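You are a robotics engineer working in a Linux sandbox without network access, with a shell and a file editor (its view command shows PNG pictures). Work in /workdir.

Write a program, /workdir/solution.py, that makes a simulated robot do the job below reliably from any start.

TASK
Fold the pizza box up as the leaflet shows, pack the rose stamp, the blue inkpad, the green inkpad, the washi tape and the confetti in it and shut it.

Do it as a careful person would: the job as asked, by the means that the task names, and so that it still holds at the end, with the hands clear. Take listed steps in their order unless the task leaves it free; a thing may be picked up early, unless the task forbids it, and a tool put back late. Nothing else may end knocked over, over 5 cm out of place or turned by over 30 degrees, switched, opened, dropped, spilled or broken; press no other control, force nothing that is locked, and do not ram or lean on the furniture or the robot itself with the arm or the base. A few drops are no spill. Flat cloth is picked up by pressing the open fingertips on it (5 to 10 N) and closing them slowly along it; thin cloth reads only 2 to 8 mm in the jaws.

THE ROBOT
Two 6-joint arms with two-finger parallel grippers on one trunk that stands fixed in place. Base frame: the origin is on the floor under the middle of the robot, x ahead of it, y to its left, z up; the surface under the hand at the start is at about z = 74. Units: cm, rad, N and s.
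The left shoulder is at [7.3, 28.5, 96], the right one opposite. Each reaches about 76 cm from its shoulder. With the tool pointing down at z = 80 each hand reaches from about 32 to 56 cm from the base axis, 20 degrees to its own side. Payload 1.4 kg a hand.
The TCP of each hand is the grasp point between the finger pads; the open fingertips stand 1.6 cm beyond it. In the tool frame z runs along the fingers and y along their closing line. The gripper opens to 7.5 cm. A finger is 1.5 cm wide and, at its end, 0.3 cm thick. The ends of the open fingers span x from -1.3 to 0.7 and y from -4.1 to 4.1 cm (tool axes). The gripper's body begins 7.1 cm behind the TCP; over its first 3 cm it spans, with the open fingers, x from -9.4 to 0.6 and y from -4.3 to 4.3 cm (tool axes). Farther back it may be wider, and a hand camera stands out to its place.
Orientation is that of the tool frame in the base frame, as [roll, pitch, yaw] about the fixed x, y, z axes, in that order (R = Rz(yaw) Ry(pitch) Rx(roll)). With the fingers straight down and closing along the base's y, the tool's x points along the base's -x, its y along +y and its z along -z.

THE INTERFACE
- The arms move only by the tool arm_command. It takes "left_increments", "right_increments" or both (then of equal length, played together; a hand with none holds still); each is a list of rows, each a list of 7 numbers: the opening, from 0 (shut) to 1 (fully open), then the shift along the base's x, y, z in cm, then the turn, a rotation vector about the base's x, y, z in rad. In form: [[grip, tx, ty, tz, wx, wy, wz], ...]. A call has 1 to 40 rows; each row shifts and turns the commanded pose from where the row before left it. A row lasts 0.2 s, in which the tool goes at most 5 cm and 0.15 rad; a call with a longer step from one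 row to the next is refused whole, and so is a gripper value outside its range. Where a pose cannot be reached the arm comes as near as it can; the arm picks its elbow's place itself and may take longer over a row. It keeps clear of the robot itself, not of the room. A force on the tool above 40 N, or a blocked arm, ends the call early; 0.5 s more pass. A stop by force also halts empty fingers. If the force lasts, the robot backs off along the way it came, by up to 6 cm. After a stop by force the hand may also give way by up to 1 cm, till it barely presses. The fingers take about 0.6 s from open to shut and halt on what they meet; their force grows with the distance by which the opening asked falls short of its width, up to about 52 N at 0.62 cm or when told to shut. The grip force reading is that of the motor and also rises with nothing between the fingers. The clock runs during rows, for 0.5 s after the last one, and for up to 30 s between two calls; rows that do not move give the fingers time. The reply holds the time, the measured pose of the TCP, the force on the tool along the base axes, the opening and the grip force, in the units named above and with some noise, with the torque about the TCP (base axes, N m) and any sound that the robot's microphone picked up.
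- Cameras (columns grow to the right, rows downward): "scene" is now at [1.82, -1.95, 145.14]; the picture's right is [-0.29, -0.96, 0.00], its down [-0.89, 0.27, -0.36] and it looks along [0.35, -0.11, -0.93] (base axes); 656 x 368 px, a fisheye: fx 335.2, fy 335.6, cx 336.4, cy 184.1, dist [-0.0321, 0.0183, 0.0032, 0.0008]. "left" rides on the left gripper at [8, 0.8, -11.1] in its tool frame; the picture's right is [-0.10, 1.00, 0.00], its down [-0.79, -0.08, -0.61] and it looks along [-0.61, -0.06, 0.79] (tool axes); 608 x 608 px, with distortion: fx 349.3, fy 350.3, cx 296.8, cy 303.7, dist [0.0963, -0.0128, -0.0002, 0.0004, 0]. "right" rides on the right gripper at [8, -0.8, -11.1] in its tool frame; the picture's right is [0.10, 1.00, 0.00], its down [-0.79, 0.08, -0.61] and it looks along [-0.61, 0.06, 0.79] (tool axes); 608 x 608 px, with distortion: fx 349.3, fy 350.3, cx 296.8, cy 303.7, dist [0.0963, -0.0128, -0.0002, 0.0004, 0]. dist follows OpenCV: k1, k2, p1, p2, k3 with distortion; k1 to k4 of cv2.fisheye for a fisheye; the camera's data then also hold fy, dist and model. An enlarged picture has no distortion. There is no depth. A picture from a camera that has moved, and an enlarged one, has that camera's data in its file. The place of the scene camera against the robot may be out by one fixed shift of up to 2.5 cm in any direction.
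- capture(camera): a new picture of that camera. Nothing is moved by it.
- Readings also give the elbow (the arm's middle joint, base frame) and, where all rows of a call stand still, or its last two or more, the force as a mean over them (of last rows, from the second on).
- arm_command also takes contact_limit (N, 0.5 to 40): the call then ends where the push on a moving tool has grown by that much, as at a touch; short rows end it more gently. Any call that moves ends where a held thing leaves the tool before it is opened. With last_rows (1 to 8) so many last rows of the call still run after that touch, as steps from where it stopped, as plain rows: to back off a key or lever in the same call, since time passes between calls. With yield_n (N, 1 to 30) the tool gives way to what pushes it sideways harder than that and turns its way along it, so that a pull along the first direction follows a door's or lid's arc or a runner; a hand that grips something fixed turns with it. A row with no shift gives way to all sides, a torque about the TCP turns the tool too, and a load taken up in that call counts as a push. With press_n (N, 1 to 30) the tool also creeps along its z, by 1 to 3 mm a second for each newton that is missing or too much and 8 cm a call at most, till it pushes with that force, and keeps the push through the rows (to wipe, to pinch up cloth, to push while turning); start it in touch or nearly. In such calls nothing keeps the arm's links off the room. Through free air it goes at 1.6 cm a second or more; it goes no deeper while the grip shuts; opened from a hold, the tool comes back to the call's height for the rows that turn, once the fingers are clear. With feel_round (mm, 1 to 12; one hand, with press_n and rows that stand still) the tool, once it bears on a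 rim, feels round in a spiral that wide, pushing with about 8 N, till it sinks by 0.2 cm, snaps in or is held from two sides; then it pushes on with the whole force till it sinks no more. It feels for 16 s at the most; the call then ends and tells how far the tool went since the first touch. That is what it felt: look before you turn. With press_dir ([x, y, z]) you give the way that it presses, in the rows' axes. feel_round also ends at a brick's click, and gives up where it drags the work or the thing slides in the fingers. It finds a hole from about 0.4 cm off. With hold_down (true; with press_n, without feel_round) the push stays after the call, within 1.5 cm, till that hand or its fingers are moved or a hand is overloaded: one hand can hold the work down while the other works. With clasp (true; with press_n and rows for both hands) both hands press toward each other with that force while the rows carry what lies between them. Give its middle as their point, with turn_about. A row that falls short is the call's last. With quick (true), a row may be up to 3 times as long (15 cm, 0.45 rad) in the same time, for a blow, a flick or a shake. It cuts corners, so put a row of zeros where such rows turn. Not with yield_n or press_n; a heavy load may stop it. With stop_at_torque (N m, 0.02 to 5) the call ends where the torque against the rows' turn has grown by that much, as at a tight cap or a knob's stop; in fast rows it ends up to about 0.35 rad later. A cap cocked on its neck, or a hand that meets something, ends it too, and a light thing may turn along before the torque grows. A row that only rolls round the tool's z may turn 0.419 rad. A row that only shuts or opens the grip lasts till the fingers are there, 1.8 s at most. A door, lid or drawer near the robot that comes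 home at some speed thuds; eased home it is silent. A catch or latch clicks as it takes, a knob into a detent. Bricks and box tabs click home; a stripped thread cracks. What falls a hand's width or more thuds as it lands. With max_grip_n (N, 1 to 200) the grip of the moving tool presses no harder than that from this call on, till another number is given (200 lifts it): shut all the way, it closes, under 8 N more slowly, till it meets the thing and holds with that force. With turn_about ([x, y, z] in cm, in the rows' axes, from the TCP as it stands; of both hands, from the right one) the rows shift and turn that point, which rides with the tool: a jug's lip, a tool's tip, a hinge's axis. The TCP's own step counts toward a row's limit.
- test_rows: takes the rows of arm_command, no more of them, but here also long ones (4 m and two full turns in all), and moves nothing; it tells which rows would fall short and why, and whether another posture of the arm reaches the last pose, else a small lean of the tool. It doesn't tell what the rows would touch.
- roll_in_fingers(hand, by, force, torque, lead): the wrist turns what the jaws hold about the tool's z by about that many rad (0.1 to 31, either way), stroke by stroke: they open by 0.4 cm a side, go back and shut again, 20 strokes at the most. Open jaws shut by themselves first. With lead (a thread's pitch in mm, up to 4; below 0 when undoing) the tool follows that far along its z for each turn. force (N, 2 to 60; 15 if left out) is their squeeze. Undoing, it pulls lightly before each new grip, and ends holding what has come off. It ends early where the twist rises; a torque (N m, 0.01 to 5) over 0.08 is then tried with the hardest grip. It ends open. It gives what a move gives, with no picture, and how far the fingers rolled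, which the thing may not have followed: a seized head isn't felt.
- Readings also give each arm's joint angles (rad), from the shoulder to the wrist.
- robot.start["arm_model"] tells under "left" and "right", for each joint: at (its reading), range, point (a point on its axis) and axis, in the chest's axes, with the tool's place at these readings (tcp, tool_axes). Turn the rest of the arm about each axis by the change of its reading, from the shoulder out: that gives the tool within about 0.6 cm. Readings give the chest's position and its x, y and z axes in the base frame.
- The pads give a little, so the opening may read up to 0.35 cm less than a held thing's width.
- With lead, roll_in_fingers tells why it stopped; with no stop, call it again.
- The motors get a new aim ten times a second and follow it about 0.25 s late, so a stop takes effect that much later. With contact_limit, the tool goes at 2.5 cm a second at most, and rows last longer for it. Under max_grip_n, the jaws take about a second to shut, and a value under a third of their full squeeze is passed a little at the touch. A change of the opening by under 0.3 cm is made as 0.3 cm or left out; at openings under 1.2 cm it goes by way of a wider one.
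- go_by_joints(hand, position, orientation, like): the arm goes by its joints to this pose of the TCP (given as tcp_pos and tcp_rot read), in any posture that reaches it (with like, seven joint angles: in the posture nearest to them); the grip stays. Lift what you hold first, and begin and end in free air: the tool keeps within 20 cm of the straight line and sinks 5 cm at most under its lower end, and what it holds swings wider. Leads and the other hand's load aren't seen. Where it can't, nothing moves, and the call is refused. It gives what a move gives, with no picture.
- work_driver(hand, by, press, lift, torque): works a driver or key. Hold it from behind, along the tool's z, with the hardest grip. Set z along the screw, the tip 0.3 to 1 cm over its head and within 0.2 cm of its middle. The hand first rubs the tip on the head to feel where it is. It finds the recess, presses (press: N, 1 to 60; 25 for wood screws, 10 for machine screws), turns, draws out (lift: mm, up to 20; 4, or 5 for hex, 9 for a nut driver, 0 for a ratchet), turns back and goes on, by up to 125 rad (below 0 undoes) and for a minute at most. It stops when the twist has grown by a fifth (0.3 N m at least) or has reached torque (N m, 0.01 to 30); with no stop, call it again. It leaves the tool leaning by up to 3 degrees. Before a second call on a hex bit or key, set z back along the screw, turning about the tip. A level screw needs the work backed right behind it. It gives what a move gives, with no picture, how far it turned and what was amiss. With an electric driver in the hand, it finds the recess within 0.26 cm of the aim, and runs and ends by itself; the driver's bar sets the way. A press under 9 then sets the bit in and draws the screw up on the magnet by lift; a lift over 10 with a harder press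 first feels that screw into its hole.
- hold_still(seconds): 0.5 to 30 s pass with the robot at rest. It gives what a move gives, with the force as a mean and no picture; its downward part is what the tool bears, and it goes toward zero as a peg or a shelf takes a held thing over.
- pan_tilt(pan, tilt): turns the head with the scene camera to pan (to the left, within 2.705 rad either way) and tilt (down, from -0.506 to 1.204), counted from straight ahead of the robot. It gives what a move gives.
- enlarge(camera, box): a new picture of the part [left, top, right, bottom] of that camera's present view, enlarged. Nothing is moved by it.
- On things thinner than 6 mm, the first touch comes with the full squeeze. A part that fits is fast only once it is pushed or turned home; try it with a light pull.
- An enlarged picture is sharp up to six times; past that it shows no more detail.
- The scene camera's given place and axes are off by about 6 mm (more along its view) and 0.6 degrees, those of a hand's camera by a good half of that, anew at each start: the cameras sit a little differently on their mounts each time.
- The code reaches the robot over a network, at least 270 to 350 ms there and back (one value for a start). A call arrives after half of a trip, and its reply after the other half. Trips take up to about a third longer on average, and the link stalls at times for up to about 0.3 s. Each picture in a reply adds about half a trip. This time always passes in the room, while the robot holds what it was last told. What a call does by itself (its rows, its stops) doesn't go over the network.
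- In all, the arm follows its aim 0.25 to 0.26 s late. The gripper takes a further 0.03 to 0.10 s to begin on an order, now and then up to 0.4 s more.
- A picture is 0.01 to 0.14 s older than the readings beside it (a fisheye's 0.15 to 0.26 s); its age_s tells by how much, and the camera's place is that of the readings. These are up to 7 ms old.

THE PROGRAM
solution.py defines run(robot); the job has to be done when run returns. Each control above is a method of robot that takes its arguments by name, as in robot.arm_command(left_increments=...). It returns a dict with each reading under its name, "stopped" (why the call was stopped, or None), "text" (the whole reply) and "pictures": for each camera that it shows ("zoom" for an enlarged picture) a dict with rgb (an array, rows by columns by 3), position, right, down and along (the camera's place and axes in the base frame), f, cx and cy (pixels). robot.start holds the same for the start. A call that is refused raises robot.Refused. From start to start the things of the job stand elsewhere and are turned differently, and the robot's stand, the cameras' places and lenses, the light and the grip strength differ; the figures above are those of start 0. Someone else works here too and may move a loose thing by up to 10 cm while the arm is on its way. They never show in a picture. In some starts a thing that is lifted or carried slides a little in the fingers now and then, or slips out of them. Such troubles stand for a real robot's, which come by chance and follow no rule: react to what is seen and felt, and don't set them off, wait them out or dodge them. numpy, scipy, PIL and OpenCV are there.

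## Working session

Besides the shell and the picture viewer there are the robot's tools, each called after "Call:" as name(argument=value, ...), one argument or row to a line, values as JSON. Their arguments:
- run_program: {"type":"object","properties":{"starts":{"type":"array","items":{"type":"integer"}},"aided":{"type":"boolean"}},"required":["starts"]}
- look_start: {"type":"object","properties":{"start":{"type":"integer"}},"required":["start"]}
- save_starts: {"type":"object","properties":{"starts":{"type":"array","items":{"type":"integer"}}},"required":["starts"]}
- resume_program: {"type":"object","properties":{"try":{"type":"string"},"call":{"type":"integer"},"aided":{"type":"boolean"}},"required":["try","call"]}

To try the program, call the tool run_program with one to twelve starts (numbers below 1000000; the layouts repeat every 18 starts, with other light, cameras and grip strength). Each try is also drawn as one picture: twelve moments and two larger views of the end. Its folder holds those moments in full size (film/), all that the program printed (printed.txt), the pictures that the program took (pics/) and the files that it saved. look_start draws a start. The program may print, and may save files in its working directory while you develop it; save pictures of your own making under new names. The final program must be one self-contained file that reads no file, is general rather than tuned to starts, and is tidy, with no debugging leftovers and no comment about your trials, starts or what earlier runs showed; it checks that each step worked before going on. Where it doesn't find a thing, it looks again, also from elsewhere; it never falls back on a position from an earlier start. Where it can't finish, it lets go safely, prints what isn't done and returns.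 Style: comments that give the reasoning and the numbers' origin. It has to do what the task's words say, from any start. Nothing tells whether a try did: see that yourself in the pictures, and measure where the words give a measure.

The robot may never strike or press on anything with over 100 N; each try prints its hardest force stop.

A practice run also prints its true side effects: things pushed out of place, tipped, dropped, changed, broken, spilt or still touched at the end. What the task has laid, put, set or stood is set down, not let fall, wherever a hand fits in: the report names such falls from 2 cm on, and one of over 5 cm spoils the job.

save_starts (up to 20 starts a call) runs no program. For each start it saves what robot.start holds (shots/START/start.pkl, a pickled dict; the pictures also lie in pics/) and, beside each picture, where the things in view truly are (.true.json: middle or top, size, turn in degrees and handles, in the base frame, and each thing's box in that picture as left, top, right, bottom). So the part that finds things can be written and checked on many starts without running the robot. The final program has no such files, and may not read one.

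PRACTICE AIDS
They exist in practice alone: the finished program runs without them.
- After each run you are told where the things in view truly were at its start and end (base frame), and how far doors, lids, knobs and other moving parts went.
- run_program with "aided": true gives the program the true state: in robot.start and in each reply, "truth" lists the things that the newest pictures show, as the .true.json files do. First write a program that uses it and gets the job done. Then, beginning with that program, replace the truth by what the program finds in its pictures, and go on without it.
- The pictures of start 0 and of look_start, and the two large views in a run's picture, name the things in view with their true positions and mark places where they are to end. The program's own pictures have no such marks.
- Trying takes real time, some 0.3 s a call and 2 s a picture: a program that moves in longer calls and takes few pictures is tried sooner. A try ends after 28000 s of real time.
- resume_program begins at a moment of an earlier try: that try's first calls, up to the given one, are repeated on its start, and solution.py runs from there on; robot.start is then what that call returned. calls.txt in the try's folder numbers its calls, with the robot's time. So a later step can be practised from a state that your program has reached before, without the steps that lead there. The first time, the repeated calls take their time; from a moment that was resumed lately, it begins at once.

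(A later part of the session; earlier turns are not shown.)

```bash
cd /workdir && cat src/e_arms.py src/f_eyes.py
```

```text
# ---------------------------------------------------------------- moving the arms

# Where the middle of the fingers' ends is to be, with the force (N) and moment (N cm) to give there.
Pose = namedtuple("Pose", "tip R gap force moment", defaults=(np.zeros(3), np.zeros(3)))
Posture = namedtuple("Posture", "q gap")

# The robot's own platform ends 16 cm ahead, 12 to 15 cm over the table; the arms stand on it.
BODY = np.vstack([corners((8, 12, 16), np.arange(-42, 43, 2), (86, 89)),
                  corners((6, 11), (-35, -30, -25, 25, 30, 35), (92, 96, 100))])
NOTHING = np.array([[0.0, 0.0, -100.0]])  # a point that is in no hand's way


def raised(pose, height):
    """The same pose, higher up and with no push."""
    return Pose(pose.tip + height * UP, pose.R, pose.gap)


def other(hand):
    return HANDS[1 - HANDS.index(hand)]


class Arms:
    """Moves the hands to true poses. The joints are springs, so a push is asked for by aiming past it."""

    STIFFNESS = np.array([80.0, 80.0, 80.0, 10.0, 10.0, 10.0])  # N m a rad, from pressing on the table
    FRICTION = np.array([2.3, 6.0, 3.5, 4.0, 4.0, 4.5]) * 1e-3  # rad that each joint trails its aim

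    def __init__(self, robot):
        self.robot = robot
        self.chains = {hand: Chain(robot.start, hand) for hand in HANDS}
        self.belief = Belief(self.chains)
        self.clutter = np.empty((0, 3))  # points on the leaflet, the tray and all else on the table
        self.heard = ""
        self.posture = {}
        self.read(robot.start)
        self.gap = {hand: min(OPEN, self.posture[hand].gap) for hand in HANDS}
        self.bias = {hand: np.zeros(6) for hand in HANDS}
        self.aim, self.sent, self.slip = {}, {}, {}
        self.start_over()

    def read(self, reply):
        self.reply = reply
        for hand in HANDS:
            R = Rotation.from_euler("xyz", reply[hand + "_tcp_rot"]).as_matrix()
            q = self.chains[hand].inverse(np.array(reply[hand + "_tcp_pos"]) + TIP * R[:, 2], R)
            self.posture[hand] = Posture(q, reply[hand + "_finger_gap"])
        self.heard += "".join(line for line in reply["text"].splitlines() if line.startswith("heard"))

    def start_over(self):
        """At the start and after a stop, the commanded pose is the measured one."""
        for hand in HANDS:
            self.aim[hand] = self.sent[hand] = self.posture[hand].q
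            self.slip[hand] = np.zeros(6)

    def pose(self, hand):
        tip, R, _, _ = self.belief.arm(hand, self.posture[hand].q)
        return Pose(tip, R, self.gap[hand])

    def trim(self, hand):
        """With the hand at rest in free air, take out part of its lag; all of it, if that is no mere friction."""
        lag = self.aim[hand] - self.posture[hand].q
        self.bias[hand] = self.bias[hand] + np.where(np.abs(lag) > 0.025, 0.8, 0.3) * lag

    def joints(self, hand, pose):
        """The joint angles to aim at for a true pose and push."""
        chain = self.chains[hand]
        true = chain.inverse(pose.tip, pose.R)
        q = true - self.belief.joint_error(hand, true - self.belief.joint_error(hand, true))
        _, _, points, dirs = chain.forward(true)
        torque = (np.cross(dirs, pose.tip - points) @ pose.force + dirs @ pose.moment) / 100
        return q + torque * (1 / self.STIFFNESS + Belief.SAG)

    def ease(self, hand, poses, avoid=NOTHING):
        """How comfortably the hand takes all these poses: the least room (rad) in a joint's range,
        with 10 cm of space round the hand counting as one rad."""
        least = np.inf
        for pose in poses:
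            near = self.clutter[np.abs(self.clutter - pose.tip).max(1) < 20]
            bulk = pose.tip + np.vstack(hand_parts(pose.gap)[2:]) @ pose.R.T
            space = min(clearance(*pose[:3], BODY) - 1, clearance(*pose[:3], np.vstack([near, avoid])),
                        bulk[:, 2].min() - TABLE)
            least = min(least, self.chains[hand].room(self.joints(hand, pose)), space / 10)
            if least < -0.3:
                break
        return least

    def choose(self, hand, options, poses_for, avoid=NOTHING, enough=0.1):
        """The first option whose poses the hand takes with ease, or else the one that comes nearest."""
        tried = []
        for option in options:
            tried.append((self.ease(hand, poses_for(option), avoid), option))
            if tried[-1][0] > enough:
                break
        self.last_ease, option = max(tried, key=lambda pair: pair[0])
        return option

    def between(self, hand, q0, q1, step):
        """Postures from q0 to q1 that keep a row to this many cm and under the 0.15 rad allowed."""
        count = 1
        while True:
            qs = q0 + (q1 - q0) * np.linspace(0, 1, count + 1)[:, None]
            poses = [self.chains[hand].forward(q)[:2] for q in qs]
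            worst = max(max(np.linalg.norm(b[0] - a[0]) / step, np.linalg.norm(turn_of(b[1] @ a[1].T)) / 0.125)
                        for a, b in zip(poses, poses[1:]))
            if worst <= 1:
                return qs[1:]
            count = max(count + 1, int(count * worst))

    def track(self, hand, poses, step, start=None):
        """Postures, one a row, through these poses. A pose a little out of reach is come near to."""
        chain = self.chains[hand]
        track = [start or Posture(self.aim[hand], self.gap[hand])]
        for pose in poses:
            q = self.joints(hand, pose)
            if chain.room(q) < -0.15:
                raise Trouble(f"the {hand} hand can't reach {np.round(pose.tip, 1)}")
            qs = self.between(hand, track[-1].q, np.clip(q, chain.low + 0.03, chain.high - 0.03), step)
            track += map(Posture, qs, np.linspace(track[-1].gap, pose.gap, len(qs) + 1)[1:])
        return track[1:]

    def play(self, tracks, hold=0, squeeze=None):
        """Run one track a hand, then stand for some rows. Each joint is aimed ahead by its friction."""
        count = max(map(len, tracks.values())) + hold
        rows = {hand: [] for hand in tracks}
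        for hand, track in tracks.items():
            chain = self.chains[hand]
            tip, R, _, _ = chain.forward(self.sent[hand])
            for q, gap in track + track[-1:] * (count - len(track)):
                self.slip[hand] = np.clip(self.slip[hand] + (q - self.aim[hand]) / 0.005, -1, 1)
                ahead = q + self.slip[hand] * self.FRICTION
                sent = np.clip(ahead + self.bias[hand], chain.low + 0.01, chain.high - 0.01)
                tip1, R1, _, _ = chain.forward(sent)
                shift, spin = tip1 - tip - TIP * (R1[:, 2] - R[:, 2]), turn_of(R1 @ R.T)
                share = 1 / max(1, np.linalg.norm(shift) / 4.9, np.linalg.norm(spin) / 0.148)
                if share < 1:  # a new trim can make a row too long; the next row catches up
                    sent = self.sent[hand] + 0.97 * share * (sent - self.sent[hand])
                    tip1, R1, _, _ = chain.forward(sent)
                    shift, spin = tip1 - tip - TIP * (R1[:, 2] - R[:, 2]), turn_of(R1 @ R.T)
                rows[hand].append([float(x) for x in (np.clip(gap / OPEN, 0, 1), *shift, *spin)])
                self.aim[hand], self.sent[hand], self.gap[hand], tip, R = q, sent, gap, tip1, R1
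        options = {} if squeeze is None else {"max_grip_n": squeeze}
        for i in range(0, count, 40):
            try:
                self.read(self.robot.arm_command(**{h + "_increments": r[i:i + 40] for h, r in rows.items()}, **options))
                stop = self.reply["stopped"] or ("out of reach" if "out of reach" in self.reply["text"] else None)
            except self.robot.Refused as refusal:
                stop = refusal
            if stop:
                self.start_over()
                raise Trouble(f"stopped: {stop}")

    def move(self, hand, *poses, step=4.0, hold=0, squeeze=None):
        self.play({hand: self.track(hand, poses, step)}, hold, squeeze)

    def grip(self, hand, gap, squeeze, hold=4):
        """Work the jaws alone; they take about a second under a set squeeze."""
        self.play({hand: [Posture(self.aim[hand], gap)]}, hold, squeeze)
        return self.posture[hand].gap

    def route(self, hand, goal, things):
        """A track to a pose that keeps clear of these points, the table, the body and the other hand.

        It is the straight one in the joints if that will do, else one that rises or draws back
        first and comes down or in at the end. Nearness at either end can't be helped."""
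        here = self.pose(hand)
        partner = self.pose(other(hand))
        points = np.vstack([things, BODY, hand_points(*partner[:3])])

        def space(tip, R, gap):
            return min(clearance(tip, R, gap, points), hand_points(tip, R, gap)[:, 2].min() - TABLE)

        def ways(pose):
            return [[]] + [[Pose(pose.tip + length * way, pose.R, pose.gap)] for length in (4, 8, 13)
                           for way in (UP, -pose.R[:, 2])]

        ends = [(pose.tip, space(*pose[:3])) for pose in (here, goal)]
        vias = [a + b for a in ways(here) for b in ways(goal)]
        vias.sort(key=lambda via: sum(np.linalg.norm(b.tip - a.tip) for a, b in zip([here] + via, via + [goal])))
        home = self.lookout(hand, here.gap)
        vias += [a + [home] + b for a in ways(here)[3:] for b in ways(goal)[3:]]
        best = -np.inf, None
        for via in vias:
            if via and self.ease(hand, via) < 0:
                continue
            track = self.track(hand, via + [goal], 4.2)
            margin = np.inf
            for q, gap in track:
                tip, R, _, _ = self.belief.arm(hand, q)
                wanted = min(2.0, *(near - 0.3 + 0.15 * np.linalg.norm(tip - end) for end, near in ends))
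                margin = min(margin, space(tip, R, gap) - wanted)
                if margin < best[0]:
                    break
            best = max(best, (margin, track), key=lambda pair: pair[0])
            if margin >= 0:
                break
        return best[1]

    @staticmethod
    def lookout(hand, gap):
        """A pose high up in front of the arm, from which everything else can be reached."""
        s = 1 if hand == "left" else -1
        return Pose(np.array([34.0, 26.0 * s, 99.0]), axes((0.35, 0, -1), (-1, 0, 0)), gap)

    @staticmethod
    def parking(hand):
        """A pose out to the side, where the arm hides nothing of the work from the head's camera."""
        s = 1 if hand == "left" else -1
        return Pose(np.array([24.0, 50.0 * s, 98.0]), axes((0.15, 0.15 * s, -1), (-0.7, -0.7 * s, 0)), OPEN)


# ---------------------------------------------------------------- looking

class Eyes(Arms):
    """Takes pictures and keeps the belief in step with them."""

    HEAD_POSES = ((0.15, 1.1), (0.4, 1.05), (-0.15, 1.15))  # pan and tilt; the first shows the whole work

    def __init__(self, robot):
        super().__init__(robot)
        self.fingers_seen = dict.fromkeys(HANDS, 0)
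        self.table = None
        self.head = None  # the head's camera, as a view of the whole table

    def things(self):
        return np.vstack([self.belief.shape().points(), self.clutter])

    def travel(self, hand, pose, squeeze=None):
        self.play({hand: self.route(hand, pose, self.things())}, squeeze=squeeze)

    def park(self, *hands):
        self.play({hand: self.route(hand, self.parking(hand), self.things()) for hand in hands}, squeeze=40)

    def picture(self, camera):
        view = View(self.robot.capture(camera=camera)["pictures"][camera])
        if camera in HANDS and self.fingers_seen[camera] < 3 and self.posture[camera].gap > 7:
            self.fingers_seen[camera] += self.belief.see_fingers(view, camera, self.posture[camera])
        return view

    def close_up(self, points):
        """An enlarged picture of these points from the head's camera."""
        pixels = self.head.project(points)
        low, high = np.maximum(pixels.min(0) - 15, 0), np.minimum(pixels.max(0) + 15, self.head.size - 1)
        if (high - low).min() < 20:
            raise Trouble("that lies outside the head camera's view")
        return View(self.robot.enlarge(camera="scene", box=[int(x) for x in (*low, *high)])["pictures"]["zoom"])

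    def overview(self):
        """The whole table from the head."""
        self.head = self.picture("scene")
        self.belief.camera(self.head, "scene", self.posture)
        return self.head

    def see_from_head(self):
        return self.belief.see(self.close_up(self.belief.shape().points()), "scene", self.posture)

    def find_box(self, swing=50):
        """Search the whole table for the box, turned by up to so many degrees from what is believed."""
        belief = self.belief
        yaws = belief.place[2] + np.radians(np.arange(-swing, swing + 1, 5))
        before = belief.x.copy(), belief.P.copy()
        belief.put_box(search_box(self.overview(), belief.angles, yaws))
        if self.see_from_head():
            belief.x[2] = (belief.x[2] + math.pi) % (2 * math.pi) - math.pi
            return True
        belief.x, belief.P = before
        return False

    def survey(self, swing=50):
        """With the arms out of the way, find the box and map what else is on the table."""
        self.park(*HANDS)
        for pan, tilt in self.HEAD_POSES:
            self.read(self.robot.pan_tilt(pan=pan, tilt=tilt))
            self.read(self.robot.hold_still(seconds=0.5))
            if self.find_box(swing):
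                self.table = Table(self.overview(), self.belief.shape())
                self.clutter = self.table.points
                return
            self.belief.doubt = np.maximum(2 * self.belief.doubt, 3)
            swing = 180
        raise GiveUp("the box can't be found")

    def see(self, hand):
        """Fit the box to a picture from a hand at rest; if it isn't where it was, search near there."""
        view = self.picture(hand)
        p, R = view.p, view.R
        for _ in range(2):
            if self.belief.see(view, hand, self.posture):
                return True
            view.p, view.R = p, R
            self.belief.loosen(2, 6)
        return False

    def look(self, hand):
        self.trim(hand)
        if not self.see(hand):
            raise Lost(f"the {hand} hand doesn't see the box where it should be")

    def get_bearings(self):
        """Each hand looks at the blank from a few sides, which shows most of its arm's errors."""
        for hand, rolls in (("left", (0, 70, -70)), ("right", (0, 50, -50))):
            middle = np.array([*self.belief.place[:2], TABLE])
            outward = unit((middle - self.chains[hand].points[0]) * (1, 1, 0))

            def pose(roll, back, lean):
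                camera = turn(math.radians(roll) * UP) @ -outward
                return Pose(middle - back * outward + 3 * camera + 12 * UP, axes(sin(lean) * outward - cos(lean) * UP, camera), OPEN)

            options = [(back, lean) for back in (0, 5, 10, 15) for lean in (0, 20, 35)]
            for roll in rolls:
                self.travel(hand, pose(roll, *self.choose(hand, options, lambda o: [pose(roll, *o)], enough=0.2)))
                self.look(hand)
            self.park(hand)
```

```bash
cd /workdir && cat src/g_section.py src/h_crease.py
```

```text
# ---------------------------------------------------------------- poses at a crease

WIDE = 7.4  # the opening used for work, just short of the jaws' stop

# For each crease that is worked on: its middle, the way to the card's middle, and the panel's width.
SECTIONS = {
    "sideL": ((-8.13, 0), (1, 0), 5.17), "sideR": ((8.13, 0), (-1, 0), 5.17),
    "wingL": ((-7.66, 20.4), (1, 0), 4.49), "wingR": ((7.66, 20.4), (-1, 0), 4.49),
    "flap": ((0, 25.4), (0, -1), 4.55), "front": ((0, -7.06), (0, 1), 5.17), "back": ((0, 7.06), (0, -1), 5.14),
}


def ray(angle):
    """In a section: the way along a panel that is folded up by this angle."""
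    return np.array([-cos(angle), sin(angle)])


def face(angle):
    """In a section: the way that such a panel's inner face looks."""
    return np.array([sin(angle), cos(angle)])


def along_panels(*panels, off=0.0):
    """In a section: the end of a chain of (length, crease angle), off the last panel to its inner side."""
    point, total = np.array([0, CARD / 2]), 0.0
    for length, angle in panels:
        total += angle
        point = point + length * ray(total)
    return point + off * face(total)


def in_box(place, u, v, z=0.0):
    return (place[0], place[1], TABLE) + turn(place[2] * UP) @ (u, v, z)


class Section:
    """The upright plane across a crease, in which a fold is planned: x runs inward from the crease, z up.

    The jaws close within that plane, with an inner and an outer finger. The hand's camera points
    to one side along the crease; the hand may lean that way, and work off the crease's middle."""

    def __init__(self, place, name, side=1, lean=0.0, shift=0.0):
        middle, inward, self.width = SECTIONS[name]
        self.plane = np.array([turn(place[2] * UP) @ (*inward, 0), UP])
        self.along = side * cross(UP, self.plane[0])
        self.origin = in_box(place, *middle) + shift * self.along
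        self.lean = lean

    def jaws(self, tilt, gap, inner=None, outer=None, on_inner=(0, 0), on_outer=(0, 0), shut=False):
        """The pose with one finger's end at a given point and the hand tilted inward by so many
        degrees, each finger pushing with a given force. Shut, the jaws squeeze what keeps that gap."""
        half = face(90 + tilt) * gap / 2
        middle = inner - half if outer is None else outer + half
        down = -ray(90 + tilt) @ self.plane
        tip = self.origin + middle @ self.plane - 0.5 * abs(sin(self.lean)) * down  # its corner leads
        R = axes(cos(self.lean) * down - sin(self.lean) * self.along, self.along)
        a, b = on_inner @ self.plane, on_outer @ self.plane
        return Pose(tip, R, 0.0 if shut else gap, a + b, cross(half @ self.plane, a - b))

    def span(self, inner, outer, **pushes):
        """The pose with the two fingers' ends at these points."""
        x, z = np.subtract(inner, outer)
        return self.jaws(-math.degrees(math.atan2(z, x)), min(math.hypot(x, z), WIDE), inner=inner, **pushes)

    def fingers(self, pose, gap):
        """Where the inner and the outer finger's end are in a pose."""
        x, z = -self.plane @ pose.R[:, 2]
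        middle, half = self.plane @ (pose.tip - self.origin), face(90 + math.degrees(math.atan2(x, z))) * gap / 2
        return middle + half, middle - half


# ---------------------------------------------------------------- breaking creases

class Creaser(Eyes):
    """Slides the box about, and breaks the creases of panels that lie flat on the table.

    The card springs back: folded to an angle, it stays at about 0.6 of it less 7 degrees. So a
    panel that is to stand upright has to be folded nearly flat onto its neighbour first."""

    def approach(self, hand, name, strokes, styles, height=6.0):
        """Choose the style (side, lean, shift, and what else the strokes take) in which the hand works
        at a crease most easily, hover over the first stroke and look. Gives the section as now seen."""
        def section(style):
            return Section(self.belief.place, name, *style[:3])

        style = self.choose(hand, styles, lambda style: strokes(section(style), *style[3:]))
        self.hover(hand, lambda: raised(strokes(section(style), *style[3:])[0], height))
        return (section(style), *style[3:])

    def hover(self, hand, pose_now):
        """Go to a pose that depends on the box's place, and look; again if that showed it elsewhere."""
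        for _ in range(3):
            self.travel(hand, pose_now(), squeeze=40)
            self.look(hand)
            if np.linalg.norm(pose_now().tip - self.pose(hand).tip) < 1.5:
                return
        raise Trouble(f"the {hand} hand doesn't get over its work")

    def land(self, hand, pose):
        """Come down gently on the card or table, learn its height from the touch, then press in full."""
        share = 4 / np.linalg.norm(pose.force)
        self.move(hand, raised(pose, 1.2), step=2)
        self.move(hand, pose._replace(force=share * pose.force, moment=share * pose.moment), step=0.4, hold=1)
        tip = self.pose(hand).tip
        self.note("touch", tip - pose.tip)
        if abs(tip[2] - pose.tip[2]) > 0.9:
            raise Trouble(f"the {hand} hand met no surface where it should have")
        self.belief.touch(hand, self.posture[hand].q, tip, pose.tip[2])
        self.move(hand, pose, hold=1)

    def take_off(self, hand, pose, height=7.0):
        """Ease off a pressing pose before rising, so that nothing is dragged along."""
        self.move(hand, raised(pose, 0.6), raised(pose, height), step=3)

    def drag(self, goal):
        """Press two fingertips on the bottom and draw the box to a place (x, y, yaw)."""
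        def strokes(side, lean):
            place = self.belief.place
            return [Section(place + t * (goal - place), "front", side, lean).jaws(
                0, WIDE, inner=(7.06 + WIDE / 2, CARD), on_inner=(0, -5), on_outer=(0, -5)) for t in np.linspace(0, 1, 5)]

        style = self.choose("left", [(1, lean) for lean in (0, 15, 30)], lambda style: strokes(*style))
        self.hover("left", lambda: raised(strokes(*style)[0], 7))
        poses = strokes(*style)
        self.land("left", poses[0])
        self.note("drag", goal - self.belief.place)
        way = unit((*(goal - self.belief.place)[:2], 0))
        self.move("left", *[pose._replace(force=pose.force + 3 * way) for pose in poses[1:]], step=1.2, hold=1)
        self.take_off("left", poses[-1])
        self.belief.x[:3] = goal
        self.belief.loosen(2, 8)
        self.look("left")

    @staticmethod
    def styles(*extras):
        """Ways to hold the hand at a crease, the plainest first; extras are tried at each of them."""
        return [(side, lean, 0.0, *extra) for extra in extras or [()] for lean in (0, 12, -12, 24, -24) for side in (1, -1)]

    def lift(self, name, tilts):
        """Raise a flat panel's edge a little. One finger pins the card at the crease, the other
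        closes on the panel's cut edge, and the hand tilts about the pinning finger."""
        def strokes(cut, tilt):
            return [cut.jaws(-1.7, WIDE, inner=(1.3, CARD), on_inner=(0, -14), on_outer=(0, -1)),
                    cut.jaws(tilt, 4.5, inner=(0, CARD), on_inner=(0, -15))]

        cut, tilt = self.approach("left", name, strokes, self.styles(*zip(tilts)))
        self.land("left", strokes(cut, tilt)[0])
        gap = self.grip("left", 0, 8, hold=5)
        self.note("lift", gap, cut.fingers(self.pose("left"), gap), tilt, cut.lean)
        x = cut.fingers(self.pose("left"), gap)[0][0]
        caught = gap > 3
        if caught:
            self.move("left", *[cut.jaws(t, gap, inner=(x, CARD), on_inner=(0, -15), shut=True) for t in np.linspace(0, tilt, 5)])
            self.note("lifted", self.posture["left"].gap)
            self.belief.expect(name, max(self.belief.angle(name), 0.5 * tilt), 6)
        self.move("left", cut.jaws(tilt * caught, gap, inner=(x, CARD + 0.5), shut=True))
        self.grip("left", WIDE, 40, hold=3)
        self.move("left", cut.jaws(tilt * caught / 2, WIDE, inner=(x, 7)))
        self.belief.loosen(0.5, 2)

    @staticmethod
    def astride(cut, angle, tilt, gap, depth, back=0.0, shut=False):
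        """The outer finger reaches this far past the edge of a panel at an angle, and stands back from it."""
        x, z = along_panels((cut.width, angle)) - depth * ray(90 + tilt) - back * face(90 + tilt)
        return cut.jaws(tilt, gap, outer=(x, max(z, 0.25)), shut=shut)

    def take_edge(self, name, strokes_after, styles):
        """Take a panel whose edge is off the table between the jaws. They lean outward, so that
        the outer finger gets under the edge and the panel stands up as they shut."""
        def depth(cut, tilt):
            return np.clip((cut.width * sin(self.belief.angle(name)) - 0.3) / cos(tilt), 1.2, 2.0)

        def strokes(cut, tilt, *more):
            return [self.astride(cut, self.belief.angle(name), tilt, 6, depth(cut, tilt), 1),
                    *strokes_after(cut, depth(cut, tilt), *more)]

        cut, tilt, *more = self.approach("left", name, strokes, styles, height=5)
        angle, deep = self.belief.angle(name), depth(cut, tilt)
        between = min(angle - tilt, 80)  # the angle between the panel and the pads

        def gap(between):
            return deep * cos(between) / sin(between) + 0.2

        self.move("left", self.astride(cut, angle, tilt, 6, -0.5, 1), self.astride(cut, angle, tilt, 6, deep, 1),
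                  self.astride(cut, angle, tilt, min(gap(between) + 1, 6), deep, 0.4), step=1.5)
        closing = [self.astride(cut, b + tilt, tilt, gap(b), deep) for b in np.linspace(between, 62, 4) if between < 62]
        self.move("left", *closing, self.astride(cut, 78 + tilt, tilt, 0.5, deep, shut=True),
                  self.astride(cut, 90 + tilt, tilt, CARD, deep, shut=True), step=1, hold=3)
        self.belief.loosen(0.7, 3)
        self.note("pinch", self.posture["left"].gap, tilt, more, cut.lean)
        if not 0.07 < self.posture["left"].gap < 0.5:
            raise Trouble("the jaws missed the card")
        return (cut, deep, tilt, *more)

    def bend(self, name):
        """Take a raised panel by its edge and fold it some 35 degrees past upright."""
        def strokes(cut, depth, tilt):
            return [self.astride(cut, 90 + tilt, tilt, CARD, depth)]

        styles = self.styles((-20, 38), (-12, 38), (-20, 32), (-12, 32), (-8, 27))
        cut, depth, start, tilt = self.take_edge(name, strokes, styles)
        self.move("left", *[self.astride(cut, 90 + t, t, CARD, depth, shut=True) for t in np.linspace(start, tilt, 7)[1:]])
        self.note("bent")
        self.belief.expect(name, 0.6 * (90 + tilt) - 10, 8)
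        self.move("left", self.astride(cut, 90 + tilt, tilt, 4, depth, 2), hold=2)
        self.move("left", self.astride(cut, 110, 20, 5, depth - 1, 2.5), self.astride(cut, 90, 0, 5, depth - 5, 2.5))
        self.belief.loosen(1, 4)

    def nip(self, name, angle, force):
        """Fold a standing panel nearly flat. The inner finger pins the card just beyond where the
        panel's edge will come down, and the outer one closes in and presses the panel over."""
        def reach(cut):
            return float(np.clip(WIDE - 0.6 - cut.width * cos(self.belief.angle(name)), 3.0, cut.width + 0.1))

        def pressing(cut, pin, angle, push):
            outer = along_panels((0.57 * pin, angle), off=-CARD / 2)
            push = push * face(angle)
            return cut.span((pin, 0.3), outer, on_inner=(-push[0], -14 - push[1]), on_outer=push)

        def opened(cut, pin, tilt):
            return cut.jaws(tilt, WIDE - (tilt - 8) / 10 * pin / 5, inner=(pin, 0.2), on_inner=(0, -14))

        def strokes(cut):
            return [opened(cut, reach(cut), 8), pressing(cut, reach(cut), 120, 0)]

        cut, = self.approach("left", name, strokes, self.styles(), height=7)
        pin = reach(cut)
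        angle = min(angle, 165 - 10 * (cut.width - pin))  # else the edge would meet the inner finger
        self.land("left", opened(cut, pin, 8))
        way = [opened(cut, pin, tilt) for tilt in (8, 14, 21, 27)] + [pressing(cut, pin, 120, 0), pressing(cut, pin, 138, 1)]
        self.move("left", *way[1:], pressing(cut, pin, angle - 8, force / 2), hold=1)
        self.move("left", pressing(cut, pin, angle, force), hold=2)
        self.note("nip", pin, angle, force, cut.lean)
        self.belief.expect(name, 0.6 * angle - 10, 7)
        self.move("left", pressing(cut, pin, 150, 0), *way[::-1])
        self.take_off("left", way[0])
        self.belief.loosen(0.5, 2)

    def inspect(self, name):
        """Look at a panel from outside and along its crease, where its angle shows best."""
        def strokes(cut):
            return [cut.jaws(0, WIDE, inner=(1.3, CARD))]

        self.approach("left", name, strokes, self.styles(), height=8)
        return self.belief.angle(name)

    def crease(self, name, least):
        """Work on a panel till it stands by itself at this angle or more."""
        lifts = nips = 0
        for _ in range(14):
            try:
                angle = self.inspect(name)
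                self.note("angle", name, angle)
                if angle >= least:
                    return
                if angle < 16:
                    self.lift(name, (25,) if lifts == 0 else (40, 33, 27))
                    lifts += 1
                elif angle < 48:
                    self.bend(name)
                else:
                    self.nip(name, 163 + 3 * nips, 6 + nips)
                    nips += 1
            except Trouble as trouble:
                self.belief.expect(name, self.belief.angle(name), 20)
                self.recover(trouble)
        raise GiveUp(f"the crease of the {name} doesn't hold")

    def let_go(self):
        """Open the jaws a little and draw the hands up from whatever they are at."""
        for hand in HANDS:
            here = self.pose(hand)
            if here.tip[2] < TABLE + 9:
                gap = min(WIDE, self.posture[hand].gap + 2)
                try:
                    self.move(hand, here._replace(gap=gap), hold=2, squeeze=40)
                    self.move(hand, raised(here._replace(gap=gap), TABLE + 9 - here.tip[2]), step=2)
                except Trouble as trouble:
                    print(f"while letting go: {trouble}")

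    def recover(self, trouble):
        print(f"trying again: {trouble}")
        self.belief.loosen(1, 4)
        self.let_go()
        if isinstance(trouble, Lost):
            self.survey()

    def note(self, *what):
        pass
```

```bash
cd /workdir && cat src/i_tray.py src/j_lid.py
```

```text
# ---------------------------------------------------------------- ears and front wall

def swept(poses):
    """Points on a hand in all these poses."""
    return np.vstack([hand_points(*pose[:3]) for pose in poses])


class Folder(Creaser):
    """Turns the ears in and rolls the front wall over them. One hand pins the light box down meanwhile."""

    def pin(self, hand, spots, headings, force, avoid):
        """Press the shut fingers on one of these spots (u, v) of the flat card. The hand leans
        toward one of these headings (degrees from +u), clear of the points that the other will sweep."""
        def pose(spot, heading, lean, roll):
            away = turn((self.belief.place[2] + math.radians(heading)) * UP)[:, 0]
            R = axes(-cos(lean) * UP - sin(lean) * away, turn(math.radians(roll) * UP) @ away)
            return Pose(in_box(self.belief.place, *spot, CARD + 0.4 * sin(lean)), R, 0.0, -force * UP)

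        options = [(spot, heading, lean, roll) for lean in (25, 33, 41) for spot in spots for heading in headings
                   for roll in (90, -90, 45, -45)]
        option = self.choose(hand, options, lambda o: [pose(*o), raised(pose(*o), 7)], avoid, enough=0.22)
        self.note("pin", option, self.last_ease)
        self.hover(hand, lambda: raised(pose(*option), 7))
        self.land(hand, pose(*option))
        return pose(*option)

    def turn_ear(self, name, top):
        """Pinch an ear from above and roll the wrist, which folds it nearly flat onto its side wall."""
        su, sv = (-1 if name[-1] == "L" else 1), (-1 if name[-2] == "F" else 1)
        start = max(self.belief.angle(name), 0)

        def pose(angle, side, gap=0.0, ahead=0.0):
            def run(angle):
                return turn(self.belief.place[2] * UP) @ (-su * sin(angle), sv * cos(angle), 0)

            # 1.4 cm of the fingers hold it; their slanted side needs more room at the crease.
            tip = in_box(self.belief.place, su * 8.13, sv * 6.78, 3.7) + (4.3 + 0.3 * side) * run(angle)
            return Pose(tip, axes(-UP, side * run(angle + ahead)), gap)

        def strokes(side, ahead):
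            return [pose(start, side, 6, ahead)] + [pose(angle, side) for angle in np.linspace(start + ahead, top, 6)]

        # Where the wrist's range is short, the jaws come down already turned a little.
        side, ahead = self.choose("left", [(s, a) for a in (0, 12, 24) for s in (-1, 1)], lambda o: strokes(*o))
        self.note("ear", name, side, ahead, self.last_ease)
        spots = [(0, -15)] if sv > 0 else [(-6 * su, -16.5), (-3 * su, -16.5)]
        headings = (-90, -110, -70) if sv > 0 else (-73, -55, -90) if su < 0 else (-143, -160, -125)
        pinned = self.pin("right", spots, headings, 12, swept(strokes(side, ahead)))
        self.hover("left", lambda: raised(pose(start, side, 6, ahead), 6))
        start = max(self.belief.angle(name), 0)
        self.move("left", raised(pose(start, side, 6, ahead), 3), pose(start, side, 6, ahead), step=2)
        self.move("left", pose(start + ahead, side), hold=4)
        self.belief.expect(name, start, 10)
        if not 0.07 < self.posture["left"].gap < 0.5:
            raise Trouble("the jaws missed the ear")
        self.belief.expect(name, 90, 15)
        self.move("left", *[pose(angle, side)._replace(moment=su * sv * (10 + angle / 8) * UP)
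                            for angle in np.linspace(start + ahead + 10, top, 9)], hold=1)
        self.note("rolled")
        self.move("left", *[pose(angle, side) for angle in np.linspace(top - 10, 90, 4)])
        self.move("left", pose(90, side, 3.5), hold=2)
        self.move("left", raised(pose(90, side, 3.5), 7))
        self.belief.expect(name, 89, 6)
        self.belief.loosen(0.3, 1)
        self.look("left")
        self.park("left")
        self.take_off("right", pinned)

    def fold_ear(self, name):
        for tries in range(5):
            if self.belief.angle(name) > 78:
                return
            try:
                self.park("left")
                self.turn_ear(name, 168 + min(tries, 2))
            except Trouble as trouble:
                self.recover(trouble)
                self.survey()
        raise GiveUp(f"the {name} doesn't stay in")

    @staticmethod
    def on_front(wall, roll, far):
        """In the front's section: a point this far along the outer face of the inner wall, when the
        front wall is up by one angle and the two creases of its top have rolled by another."""
        return along_panels((5.17, wall), (0.58, roll / 2), (far, roll / 2), off=-CARD / 2)

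    def lift_front(self, cut):
        """Raise the 11 cm long front. It is too wide to be spanned, so one finger pushes against
        its cut edge and lifts that by friction. A first short lift leaves the edge off the table,
        where the pad takes a better hold."""
        def at_edge(wall, roll, depth, tilt, push):
            x, z = self.on_front(wall, roll, 5.09) - depth * ray(90 + tilt)
            return cut.jaws(tilt, 3, outer=(x, max(z, 0.05)), on_outer=(push, 0))

        def on_table(x, push):
            return cut.jaws(-8, 3, outer=(x, 0.05), on_outer=(push, -3))

        def engage():
            self.move("right", on_table(-12, 0), on_table(-10.84, 7), step=0.7, hold=1)
            off = cut.fingers(self.pose("right"), 3)[1][0] + 10.84
            self.note("edge", off)
            if abs(off) > 1.3:
                raise Trouble("the finger didn't catch the front's edge")
            cut.origin += off * cut.plane[0]

        self.land("right", cut.jaws(-8, 3, outer=(-12.3, 0), on_outer=(0, -4)))
        engage()
        self.move("right", at_edge(1, 2, 0, -8, 4), at_edge(5, 8, 0, -6, 4), at_edge(1, 2, 0, -8, 3), step=0.6)
        self.move("right", cut.jaws(-8, 3, outer=(-12.3, 0.5)), step=1.5)
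        engage()
        self.belief.expect("front", 20, 12)
        self.move("right", *[at_edge(*stage) for stage in (
            (1, 4, 0, -8, 4), (8, 18, 0.2, -4, 4), (20, 26, 0.2, 0, 3), (40, 28, 0.3, 0, 1.5), (60, 28, 0.4, 0, 1.5))], step=1)
        self.note("front up")
        self.move("right", at_edge(40, 28, 0.5, -10, 0), at_edge(20, 15, 0.5, -25, 0), cut.jaws(-40, 3, outer=(-14, 4)))

    def wrench(self, cut, wall, roll, stand_off=0.0):
        """The upper finger pushes the inner wall on, while the lower one backs the front wall."""
        far = np.interp(wall + roll, (26, 100, 180, 240), (2.6, 3.5, 3.5, 3.2))
        push = np.interp(wall + roll, (50, 110, 185, 210, 240), (0, 1, 3, 3, 2)) * face(wall + roll) * (stand_off == 0)
        upper = self.on_front(wall, roll, far) - stand_off * face(wall + roll)
        if roll < 45:
            tilt, gap = -60, np.interp(wall, (26, 55), (1, 5))
            return cut.jaws(tilt, gap, inner=upper - 0.3 * face(90 + tilt), on_inner=push)
        lower = along_panels((np.interp(roll, (75, 100, 150), (3.8, 3.6, 2.5)), wall), off=-0.7 if roll < 140 else -0.3)
        across = unit(upper - lower)
        return cut.span(upper - 0.3 * across * max(0, across @ face(wall + roll)), lower, on_inner=push)

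    FRONT_WAY = ((26, 0), (40, 10), (55, 15), (70, 18), (85, 22), (86, 55), (86, 75), (86, 100), (86, 125), (87, 150))

    def front_strokes(self, cut):
        return ([cut.jaws(-8, 3, outer=(-12.3, 0)), cut.jaws(0, 3, outer=(-3, 9.5))]
                + [self.wrench(cut, *stage) for stage in self.FRONT_WAY[::3]] + [cut.span((2.4, 1.8), (-0.3, 1.8))])

    def roll_front(self):
        """Stand the front wall up, roll the inner wall over the ears and squeeze the two together."""
        belief = self.belief
        style = self.choose("right", [(1, lean) for lean in (0, -10, 10, -20, 20)],
                            lambda style: self.front_strokes(Section(belief.place, "front", *style)))
        self.note("front", style, self.last_ease)

        def cut():
            return Section(belief.place, "front", *style)

        def state():
            return belief.angle("front"), max(belief.angle("top") + belief.angle("inner"), 0)

        def ready():
            pose = self.wrench(cut(), *state(), stand_off=1.0)
            return pose._replace(tip=pose.tip - 4 * pose.R[:, 2])

        pinned = self.pin("left", [(-2.5, 0.8), (-2.5, 2)], (90, 105, 75), 20, swept(self.front_strokes(cut())[1:]))
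        for _ in range(4):
            if state()[0] > 19:
                break
            self.hover("right", lambda: cut().jaws(-8, 3, outer=(-12.3, 6)))
            self.lift_front(cut())
            self.look("right")
            self.note("front set", state())
        else:
            raise Trouble("the front doesn't come up")
        self.hover("right", ready)
        wall, roll = state()
        way = [(max(w, wall), max(r, roll)) for w, r in self.FRONT_WAY if r > roll or w > wall]
        for name, angle in (("front", 55), ("top", 45), ("inner", 25)):
            belief.expect(name, angle, 20)
        self.move("right", self.wrench(cut(), wall, roll, 1.0), *[self.wrench(cut(), *stage) for stage in way], step=1.2, hold=1)
        self.note("wrenched")
        self.take_off("left", pinned)
        self.park("left")
        self.move("right", cut().span((2.2, 3), (-0.3, 3)), cut().span((2.4, 1.8), (-0.3, 1.8)), step=1, hold=2)
        self.note("down")
        self.move("right", cut().span((0.66, 1.8), (-0.08, 1.8), shut=True), hold=6, squeeze=35)
        self.note("shut", self.posture["right"].gap)
        if 0.55 < self.posture["right"].gap < 0.95:  # the double wall is 0.74 cm thick
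            for name, angle in (("front", 90), ("top", 83), ("inner", 97), ("earFL", 90), ("earFR", 90), ("sideL", 90), ("sideR", 90)):
                belief.expect(name, angle, 2)
        self.move("right", cut().jaws(0, 4, inner=(2.3, 2.2)), hold=2)
        self.move("right", cut().jaws(-17, 4, inner=(1.3, 9)))
        belief.loosen(0.7, 2)
        self.look("right")

    @staticmethod
    def saddle(cut, force):
        """The tilted, slightly open jaws sit on the front wall's top like a V and press it down."""
        return cut.jaws(-40, 2.2, inner=(1.1, 4.8), on_inner=(0, -force))

    def hold_front(self, force, shift=0.0):
        cut, = self.approach("right", "front", lambda cut: [self.saddle(cut, force)], [(1, lean, shift) for lean in (0, 12, -12, 24)], 5)
        self.move("right", raised(self.saddle(cut, 0), 1.7), step=2)
        self.move("right", self.saddle(cut, 4), step=0.4)
        self.move("right", self.saddle(cut, force), step=0.8, hold=2)
        return cut

    def leave_front(self, cut):
        self.move("right", self.saddle(cut, 0), cut.jaws(-45, 2.2, inner=(-1, 6.3)), cut.jaws(-45, 2.2, inner=(-5, 7.5)), step=2.5)

    def fold_front(self):
        """Roll the front over, then press on it till both tabs have clicked into the bottom."""
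        presses = iter(((12, 0), (16, 4.5), (16, -4.5), (22, 0)))
        for _ in range(9):
            try:
                if self.belief.angle("top") + self.belief.angle("inner") < 170 or self.belief.angle("front") < 84:
                    self.park("right")
                    self.heard = ""
                    self.roll_front()
                    continue
                press = next(presses, None)
                if self.heard.count("click") >= 2 or press is None:
                    return
                self.leave_front(self.hold_front(*press))
                self.note("pressed", self.heard)
                self.look("right")
            except Trouble as trouble:
                self.recover(trouble)
                self.survey()
        raise GiveUp("the front wall doesn't lock")


# ---------------------------------------------------------------- the lid

def on_lid(wall, lid, far, off=0.0):
    """In the back's section: a point this far along the lid, with the back wall and the lid at these angles."""
    return along_panels((5.14, wall), (far, lid), off=off)


def on_flap(wall, lid, flap, far, off=0.0):
    return along_panels((5.14, wall), (13.2, lid), (far, flap), off=off)


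class Closer(Folder):
    """Raises the back wall and shuts the lid."""

    # Back wall, lid and the hand's tilt on the way up; the wrist can't follow the flap all the way.
    LID_WAY = ((10, 5, 0), (25, 8, 12), (45, 10, 25), (65, 10, 35), (80, 10, 42), (90, 10, 48), (70, 10, 35), (48, 10, 18))

    def raise_back(self):
        """Carry the lid up by its flap till the back wall stands; let go, it sinks back half way."""
        def carry(cut, wall, lid, tilt, far=2.8, gap=0.0):
            back = Section(self.belief.place, "back", -1, cut.lean)
            return back.jaws(tilt, gap, inner=on_flap(wall, lid, 90 + tilt - wall - lid, far) + gap / 2 * face(90 + tilt))

        def strokes(cut, depth):
            return [carry(cut, *stage) for stage in self.LID_WAY[:6]]

        front = self.hold_front(5)
        styles = [(-1, lean, 0.0, tilt) for tilt in (-25, -15) for lean in (20, 30, 10, 38)]
        cut, depth, _ = self.take_edge("flap", strokes, styles)
        self.note("raise", self.last_ease)
        for name, angle in (("back", 43), ("lid", 5), ("flap", 45)):
            self.belief.expect(name, angle, 15)
        self.move("left", *[carry(cut, *stage, cut.width - depth) for stage in self.LID_WAY[:6]], step=2, hold=1)
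        self.note("lid up")
        self.move("left", *[carry(cut, *stage, cut.width - depth) for stage in self.LID_WAY[6:]], step=2)
        self.move("left", carry(cut, *self.LID_WAY[-1], 3, 4.5), hold=2)
        self.move("left", carry(cut, *self.LID_WAY[-1], 8, 4.5))
        self.leave_front(front)
        self.park(*HANDS)

    def fold_back(self):
        for tries in range(8):
            try:
                if self.belief.angle("back") > 30:
                    return
                if self.inspect("flap") < 16:
                    self.lift("flap", (33, 27) if tries else (25,))
                    continue
                self.park("left")
                self.raise_back()
            except Trouble as trouble:
                self.recover(trouble)
            self.survey()
        raise GiveUp("the back wall doesn't come up")

    @staticmethod
    def behind_lid(cut, wall, lid, stand_off=0.3):
        """The upper finger is at the middle of the lid's outside; the lower one trails."""
        return cut.jaws(np.interp(wall + lid, (50, 123), (-62, -50)), WIDE, inner=on_lid(wall, lid, 6.6, -stand_off))

    @staticmethod
    def on_top(cut, lid, force=0.0):
        """The upper finger is on the lid, and the lower one keeps the back wall upright."""
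        pose = cut.span(on_lid(90, lid, 6.4, -0.3), (-0.04, 3.9))
        return pose._replace(force=-force * UP)

    def lid_strokes(self, cut):
        wall, lid = self.belief.angle("back"), self.belief.angle("lid")
        return [self.behind_lid(cut, wall, lid, 2), self.behind_lid(cut, 90, 33), self.on_top(cut, 66), self.on_top(cut, 90)]

    def guide(self, cut, lid, flap, far, push, stand_off=0.35):
        """The right hand's shut fingers touch the outside of the flap."""
        x, z = on_flap(90, lid, flap, far, -stand_off)
        return cut.jaws(-48, 0, inner=(14.12 - x, z), on_inner=(push, 0))

    def shut_lid(self):
        """The left hand pushes the lid over from behind, while the right one holds the box.

        The flap must not be creased to a right angle, for only its spring against the inner wall
        keeps the lid down. It would land on the front wall, so the right hand tucks it in."""
        belief = self.belief
        style = self.choose("left", [(-1, lean) for lean in (15, 25, 5, 35)],
                            lambda style: self.lid_strokes(Section(belief.place, "back", *style)))
        self.note("shut", style, self.last_ease)
        front = self.hold_front(4)
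        back = Section(belief.place, "back", *style)
        wall, lid = belief.angle("back"), belief.angle("lid")
        self.travel("left", self.behind_lid(back, wall, lid, 3.5))
        way = [(max(w, wall), max(a, lid)) for w, a in ((60, 6), (80, 8), (90, 15), (90, 33))]
        for name, angle in (("back", 48), ("lid", 30)):
            belief.expect(name, angle, 20)
        self.move("left", self.behind_lid(back, wall, lid, 1), *[self.behind_lid(back, *stage) for stage in way], step=2)
        self.move("left", self.on_top(back, 50), self.on_top(back, 66), step=1, hold=1)
        self.note("half")
        self.leave_front(front)
        self.move("right", front.jaws(-48, 0, inner=(-6, 12)), front.jaws(-48, 0, inner=(-4, 14.5)), hold=1)
        self.note("off")
        lid, flap = 61, belief.angle("flap")
        self.move("right", self.guide(front, lid, flap, 3.2, 0, 1.5), step=2)
        for stage in ((lid, 70, 3.2, 0.7), (63, 85, 3.2, 1.4), (64, 98, 3.2, 2), (67, 112, 3.2, 2.5)):
            self.move("right", self.guide(front, *stage), step=1, hold=1)
            self.note("guide", stage)
        for top, tip, push in ((73, (2.06, 7.3), 2.5), (80, (1.76, 6.5), 2.3), (80, (1.16, 6.2), 2), (84, (0.56, 6.2), 1)):
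            self.play({"left": self.track("left", [self.on_top(back, top, 1)], 1),
                       "right": self.track("right", [front.jaws(-48, 0, inner=tip, on_inner=(push, 0))], 1)}, hold=1)
            self.note("tuck", top, tip)
        self.move("right", front.jaws(-48, 0, inner=(-2, 7.5)), front.jaws(-48, 0, inner=(-5, 12)), step=2)
        self.move("left", self.on_top(back, 87, 3), self.on_top(back, 90, 3), self.on_top(back, 92, 10), step=0.7, hold=2)
        self.note("pressed")
        down = self.on_top(back, 90)
        self.move("left", *[down._replace(tip=down.tip + (x, z) @ back.plane) for x, z in ((-0.7, 1.5), (-0.7, 6), (-6, 12))], step=2)
        for name, angle in (("back", 88), ("lid", 93), ("flap", 86), ("wingL", 90), ("wingR", 90)):
            belief.expect(name, angle, 5)
        belief.loosen(0.7, 2)
```

```bash
cd /workdir && cat devlib.py lib.py t4.py x1.py; ls old runs | head -120
```

```text
import pickle,time,sys,glob
np.set_printoptions(precision=2,suppress=True,linewidth=200)
TN={'left side':'sideL','right side':'sideR','left front ear':'earFL','right front ear':'earFR','left back ear':'earBL','right back ear':'earBR','front wall':'front','wall top':'top','inner wall':'inner','back wall':'back','lid':'lid','lid flap':'flap','left lid wing':'wingL','right lid wing':'wingR'}
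def truth(r): return {t['name'].replace('pizza box ',''):t for t in r.get('truth',[])}
def tangles(r): return {TN[n]:t['now'] for n,t in truth(r).items() if n in TN}
def tplace(r):
    b=truth(r).get('pizza box'); return None if b is None else np.array([*b['centre'][:2],np.radians(b['yaw'])])
def overlay(view,shape,edges=True):
    im=np.ascontiguousarray(view.rgb[:,:,::-1]).copy(); im[view.hidden>0]//=2
    e=Edges(view)
    if edges: im[e.place[:,1].astype(int),e.place[:,0].astype(int)]=(255,120,0)
    panel,point,across,along,contrast=expected_edges(shape,view)
    for q,c in zip(view.project(point),contrast): cv2.circle(im,tuple((q*16).astype(int).tolist()),26,(0,255,0) if c==1 else (0,255,255) if c>0 else (255,255,255),-1,cv2.LINE_AA,4)
    return im
def sheet(ims,cols=3,size=608,out='w/m.png'):
    ims=[cv2.resize(i,None,fx=size/max(i.shape[:2]),fy=size/max(i.shape[:2]),interpolation=cv2.INTER_AREA) for i in ims]
    H=max(i.shape[0] for i in ims);W=max(i.shape[1] for i in ims); cols=min(cols,len(ims)); M=np.zeros((-(-len(ims)//cols)*H,cols*W,3),np.uint8)
    for k,i in enumerate(ims): M[k//cols*H:k//cols*H+i.shape[0],k%cols*W:k%cols*W+i.shape[1]]=i
    cv2.imwrite(out,M)
def label(im,t): cv2.putText(im,t,(4,im.shape[0]-8),0,.6,(0,255,255),2); return im
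def _f(x):
    if isinstance(x,(float,np.floating)): return f'{x:.2f}'.rstrip('0').rstrip('.')
    if isinstance(x,(np.ndarray,list,tuple)): return '['+' '.join(_f(y) for y in x)+']'
    return str(x)
LAST={}
def _note(s,*what):
    T=tangles(s.reply); LAST.update(T); p=tplace(s.reply)
    print(f"{s.reply['time']:.0f}",' '.join(_f(w) for w in what),'|',' '.join(f'{k}={a:.0f}' for k,a in LAST.items() if k in FOCUS),'' if p is None else _f(np.round(p*[1,1,57.3],1)))
FOCUS=set()
Creaser.note=_note
_pic=Eyes.picture
def _picture(s,camera):
    rb=s.robot; cap=rb.capture
    class W:
        def capture(_,**k):
            r=cap(**k); s.reply=dict(s.reply,truth=r.get('truth',[])); return r
    s.robot=W()
    try: return _pic(s,camera)
    finally: s.robot=rb
Eyes.picture=_picture
_see=Belief.see; SEES=[]
def _bsee(b,view,camera,post):
    prior=(b.x.copy(),b.P.copy(),b.angles.copy(),b.doubt.copy(),dict(b.last_posture)); raw=(view.p.copy(),view.R.copy())
    ok=_see(b,view,camera,post); j=JOB[0]; T=tangles(j.reply); p=tplace(j.reply)
    err={k:round(b.angle(k)-a) for k,a in T.items() if abs(b.angle(k)-a)>5}
    n=len(SEES); SEES.append(1)
    if not ok or err or VERBOSE: print(f'   see#{n} {camera} {ok} {_f(np.round(b.fit))}',err or '', '' if p is None else _f(np.round((b.place-p)*[1,1,57.3],1)))
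    cv2.imwrite(f'see{n:03d}.jpg',label(overlay(view,b.shape()),f'{n} {camera} {ok}'),[cv2.IMWRITE_JPEG_QUALITY,80])
    pickle.dump(dict(prior=prior,raw=raw,view={k:v for k,v in view.__dict__.items() if k not in('rgb','hidden')},png=cv2.imencode('.png',view.rgb)[1],camera=camera,post={h:tuple(q) for h,q in post.items()},angles=T,place=p),open(f'see{n:03d}.pkl','wb'))
    return ok
JOB=[]; VERBOSE=False
def devjob(robot,cls):
    Belief.see=_bsee; j=cls(robot); JOB.append(j)
    pickle.dump({k:v for k,v in robot.start.items() if k!='pictures'},open('start.pkl','wb')); return j
import glob as _g
for _f in sorted(_g.glob('/workdir/src/*.py'))+['/workdir/devlib.py']: exec(compile(open(_f).read(),_f,'exec'))
from lib import *
class Stop(Exception): pass
class Rb:
    Refused=Exception
    start=pickle.load(open('shots/3/start.pkl','rb'))
j=Closer(Rb()); log=[]
def hov(*a,**k): raise Stop
ch=j.choose
def choose(*a,**k):
    o=ch(*a,**k); log.append(j.last_ease); return o
j.choose=choose; j.hover=hov; j.travel=hov
def ev(f):
    log.clear()
    try: f()
    except Stop: return '/'.join(f'{100*x:3.0f}' for x in log)
def raise_():
    j.hold_front=lambda f:None; j.belief.expect('flap',20,1); j.raise_back()
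def shut():
    j.hold_front=lambda f:None; j.belief.expect('back',43,1); j.shut_lid()
steps=[(e,lambda e=e:j.turn_ear(e,168)) for e in ('earBL','earBR','earFL','earFR')]+[('front',j.roll_front),('saddle',lambda:Folder.hold_front(j,5)),('raise',raise_),('shut',shut)]
for nm,f in steps:
  for yaw in (-20,0,15):
    out=[]
    for y in (8,15,22,29):
        row=[]
        for x in (37,41,44):
            j.belief.x[:3]=x,y,np.radians(yaw); row.append(ev(f))
        out.append(' '.join(row))
    print(f'{nm:6}{yaw:4}',' | '.join(out))
def run(robot):
    j=Eyes(robot); j.belief.put_box([40,15,0]); j.park(*HANDS)
    j.read(robot.pan_tilt(pan=0.15,tilt=1.1)); j.read(robot.hold_still(seconds=.5))
    ok=j.find_box(180); B=j.belief
    print(ok,np.round(B.fit),B.place*[1,1,57.3],B.x[3:6])
    z=robot.enlarge(camera='scene',box=[int(x) for x in np.r_[j.head.project([62,6,75]),j.head.project([26,-34,75])].clip(0,[655,367,655,367])])
    pickle.dump(dict(start={k:v for k,v in robot.start.items() if k!='pictures'},head=j.head.__dict__,x=B.x,P=B.P,zoom=z['pictures']['zoom'],truth=z['truth']+robot.start['truth'],post={h:tuple(p) for h,p in j.posture.items()}),open('sv.pkl','wb'))
old:
an1.py
an10.py
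an11.py
an12.py
an2.py
an3.py
an4.py
an5.py
an6.py
an7.py
an8.py
an9.py
e1.py
e10.py
e11.py
e12.py
e13.py
e14.py
e15.py
e16.py
e17.py
e18.py
e19.py
e2.py
e20.py
e21.py
e22.py
e23.py
e24.py
e25.py
e26.py
e27.py
e28.py
e29.py
e3.py
e30.py
e31.py
e32.py
e33.py
e4.py
e5.py
e6.py
e7.py
e8.py
e9.py
geo0.py
lastrun.sh
lib0.py
lib1.py
lib2.py
lib3.py
lib4.py
lib5.py
mk.sh
src0
view.txt

runs:
002_start0
003_start5
004_start5
005_start11
006_start5
007_start16
008_start16
009_start16
010_start16
011_start16
012_start16
013_start16
014_start16
015_start16
016_start16
017_start16
018_start16
019_start16
020_start16
021_start16
022_start16
023_start16
024_start16
025_start16
026_start16
027_start16
028_start16
029_start16
030_start16
031_start16
032_start16
033_start16
034_start16
035_start16
036_start16
037_start16
038_start16
039_start16
040_start16
041_start16
042_start16
043_start16
044_start16
045_start16
046_start16
047_start16
048_start16
049_start16
050_start16
051_start16
052_start16
053_start16
054_start16
054_start5
054_start9
055_start0
055_start1
055_start2
055_start3
055_start4
055_start5
```

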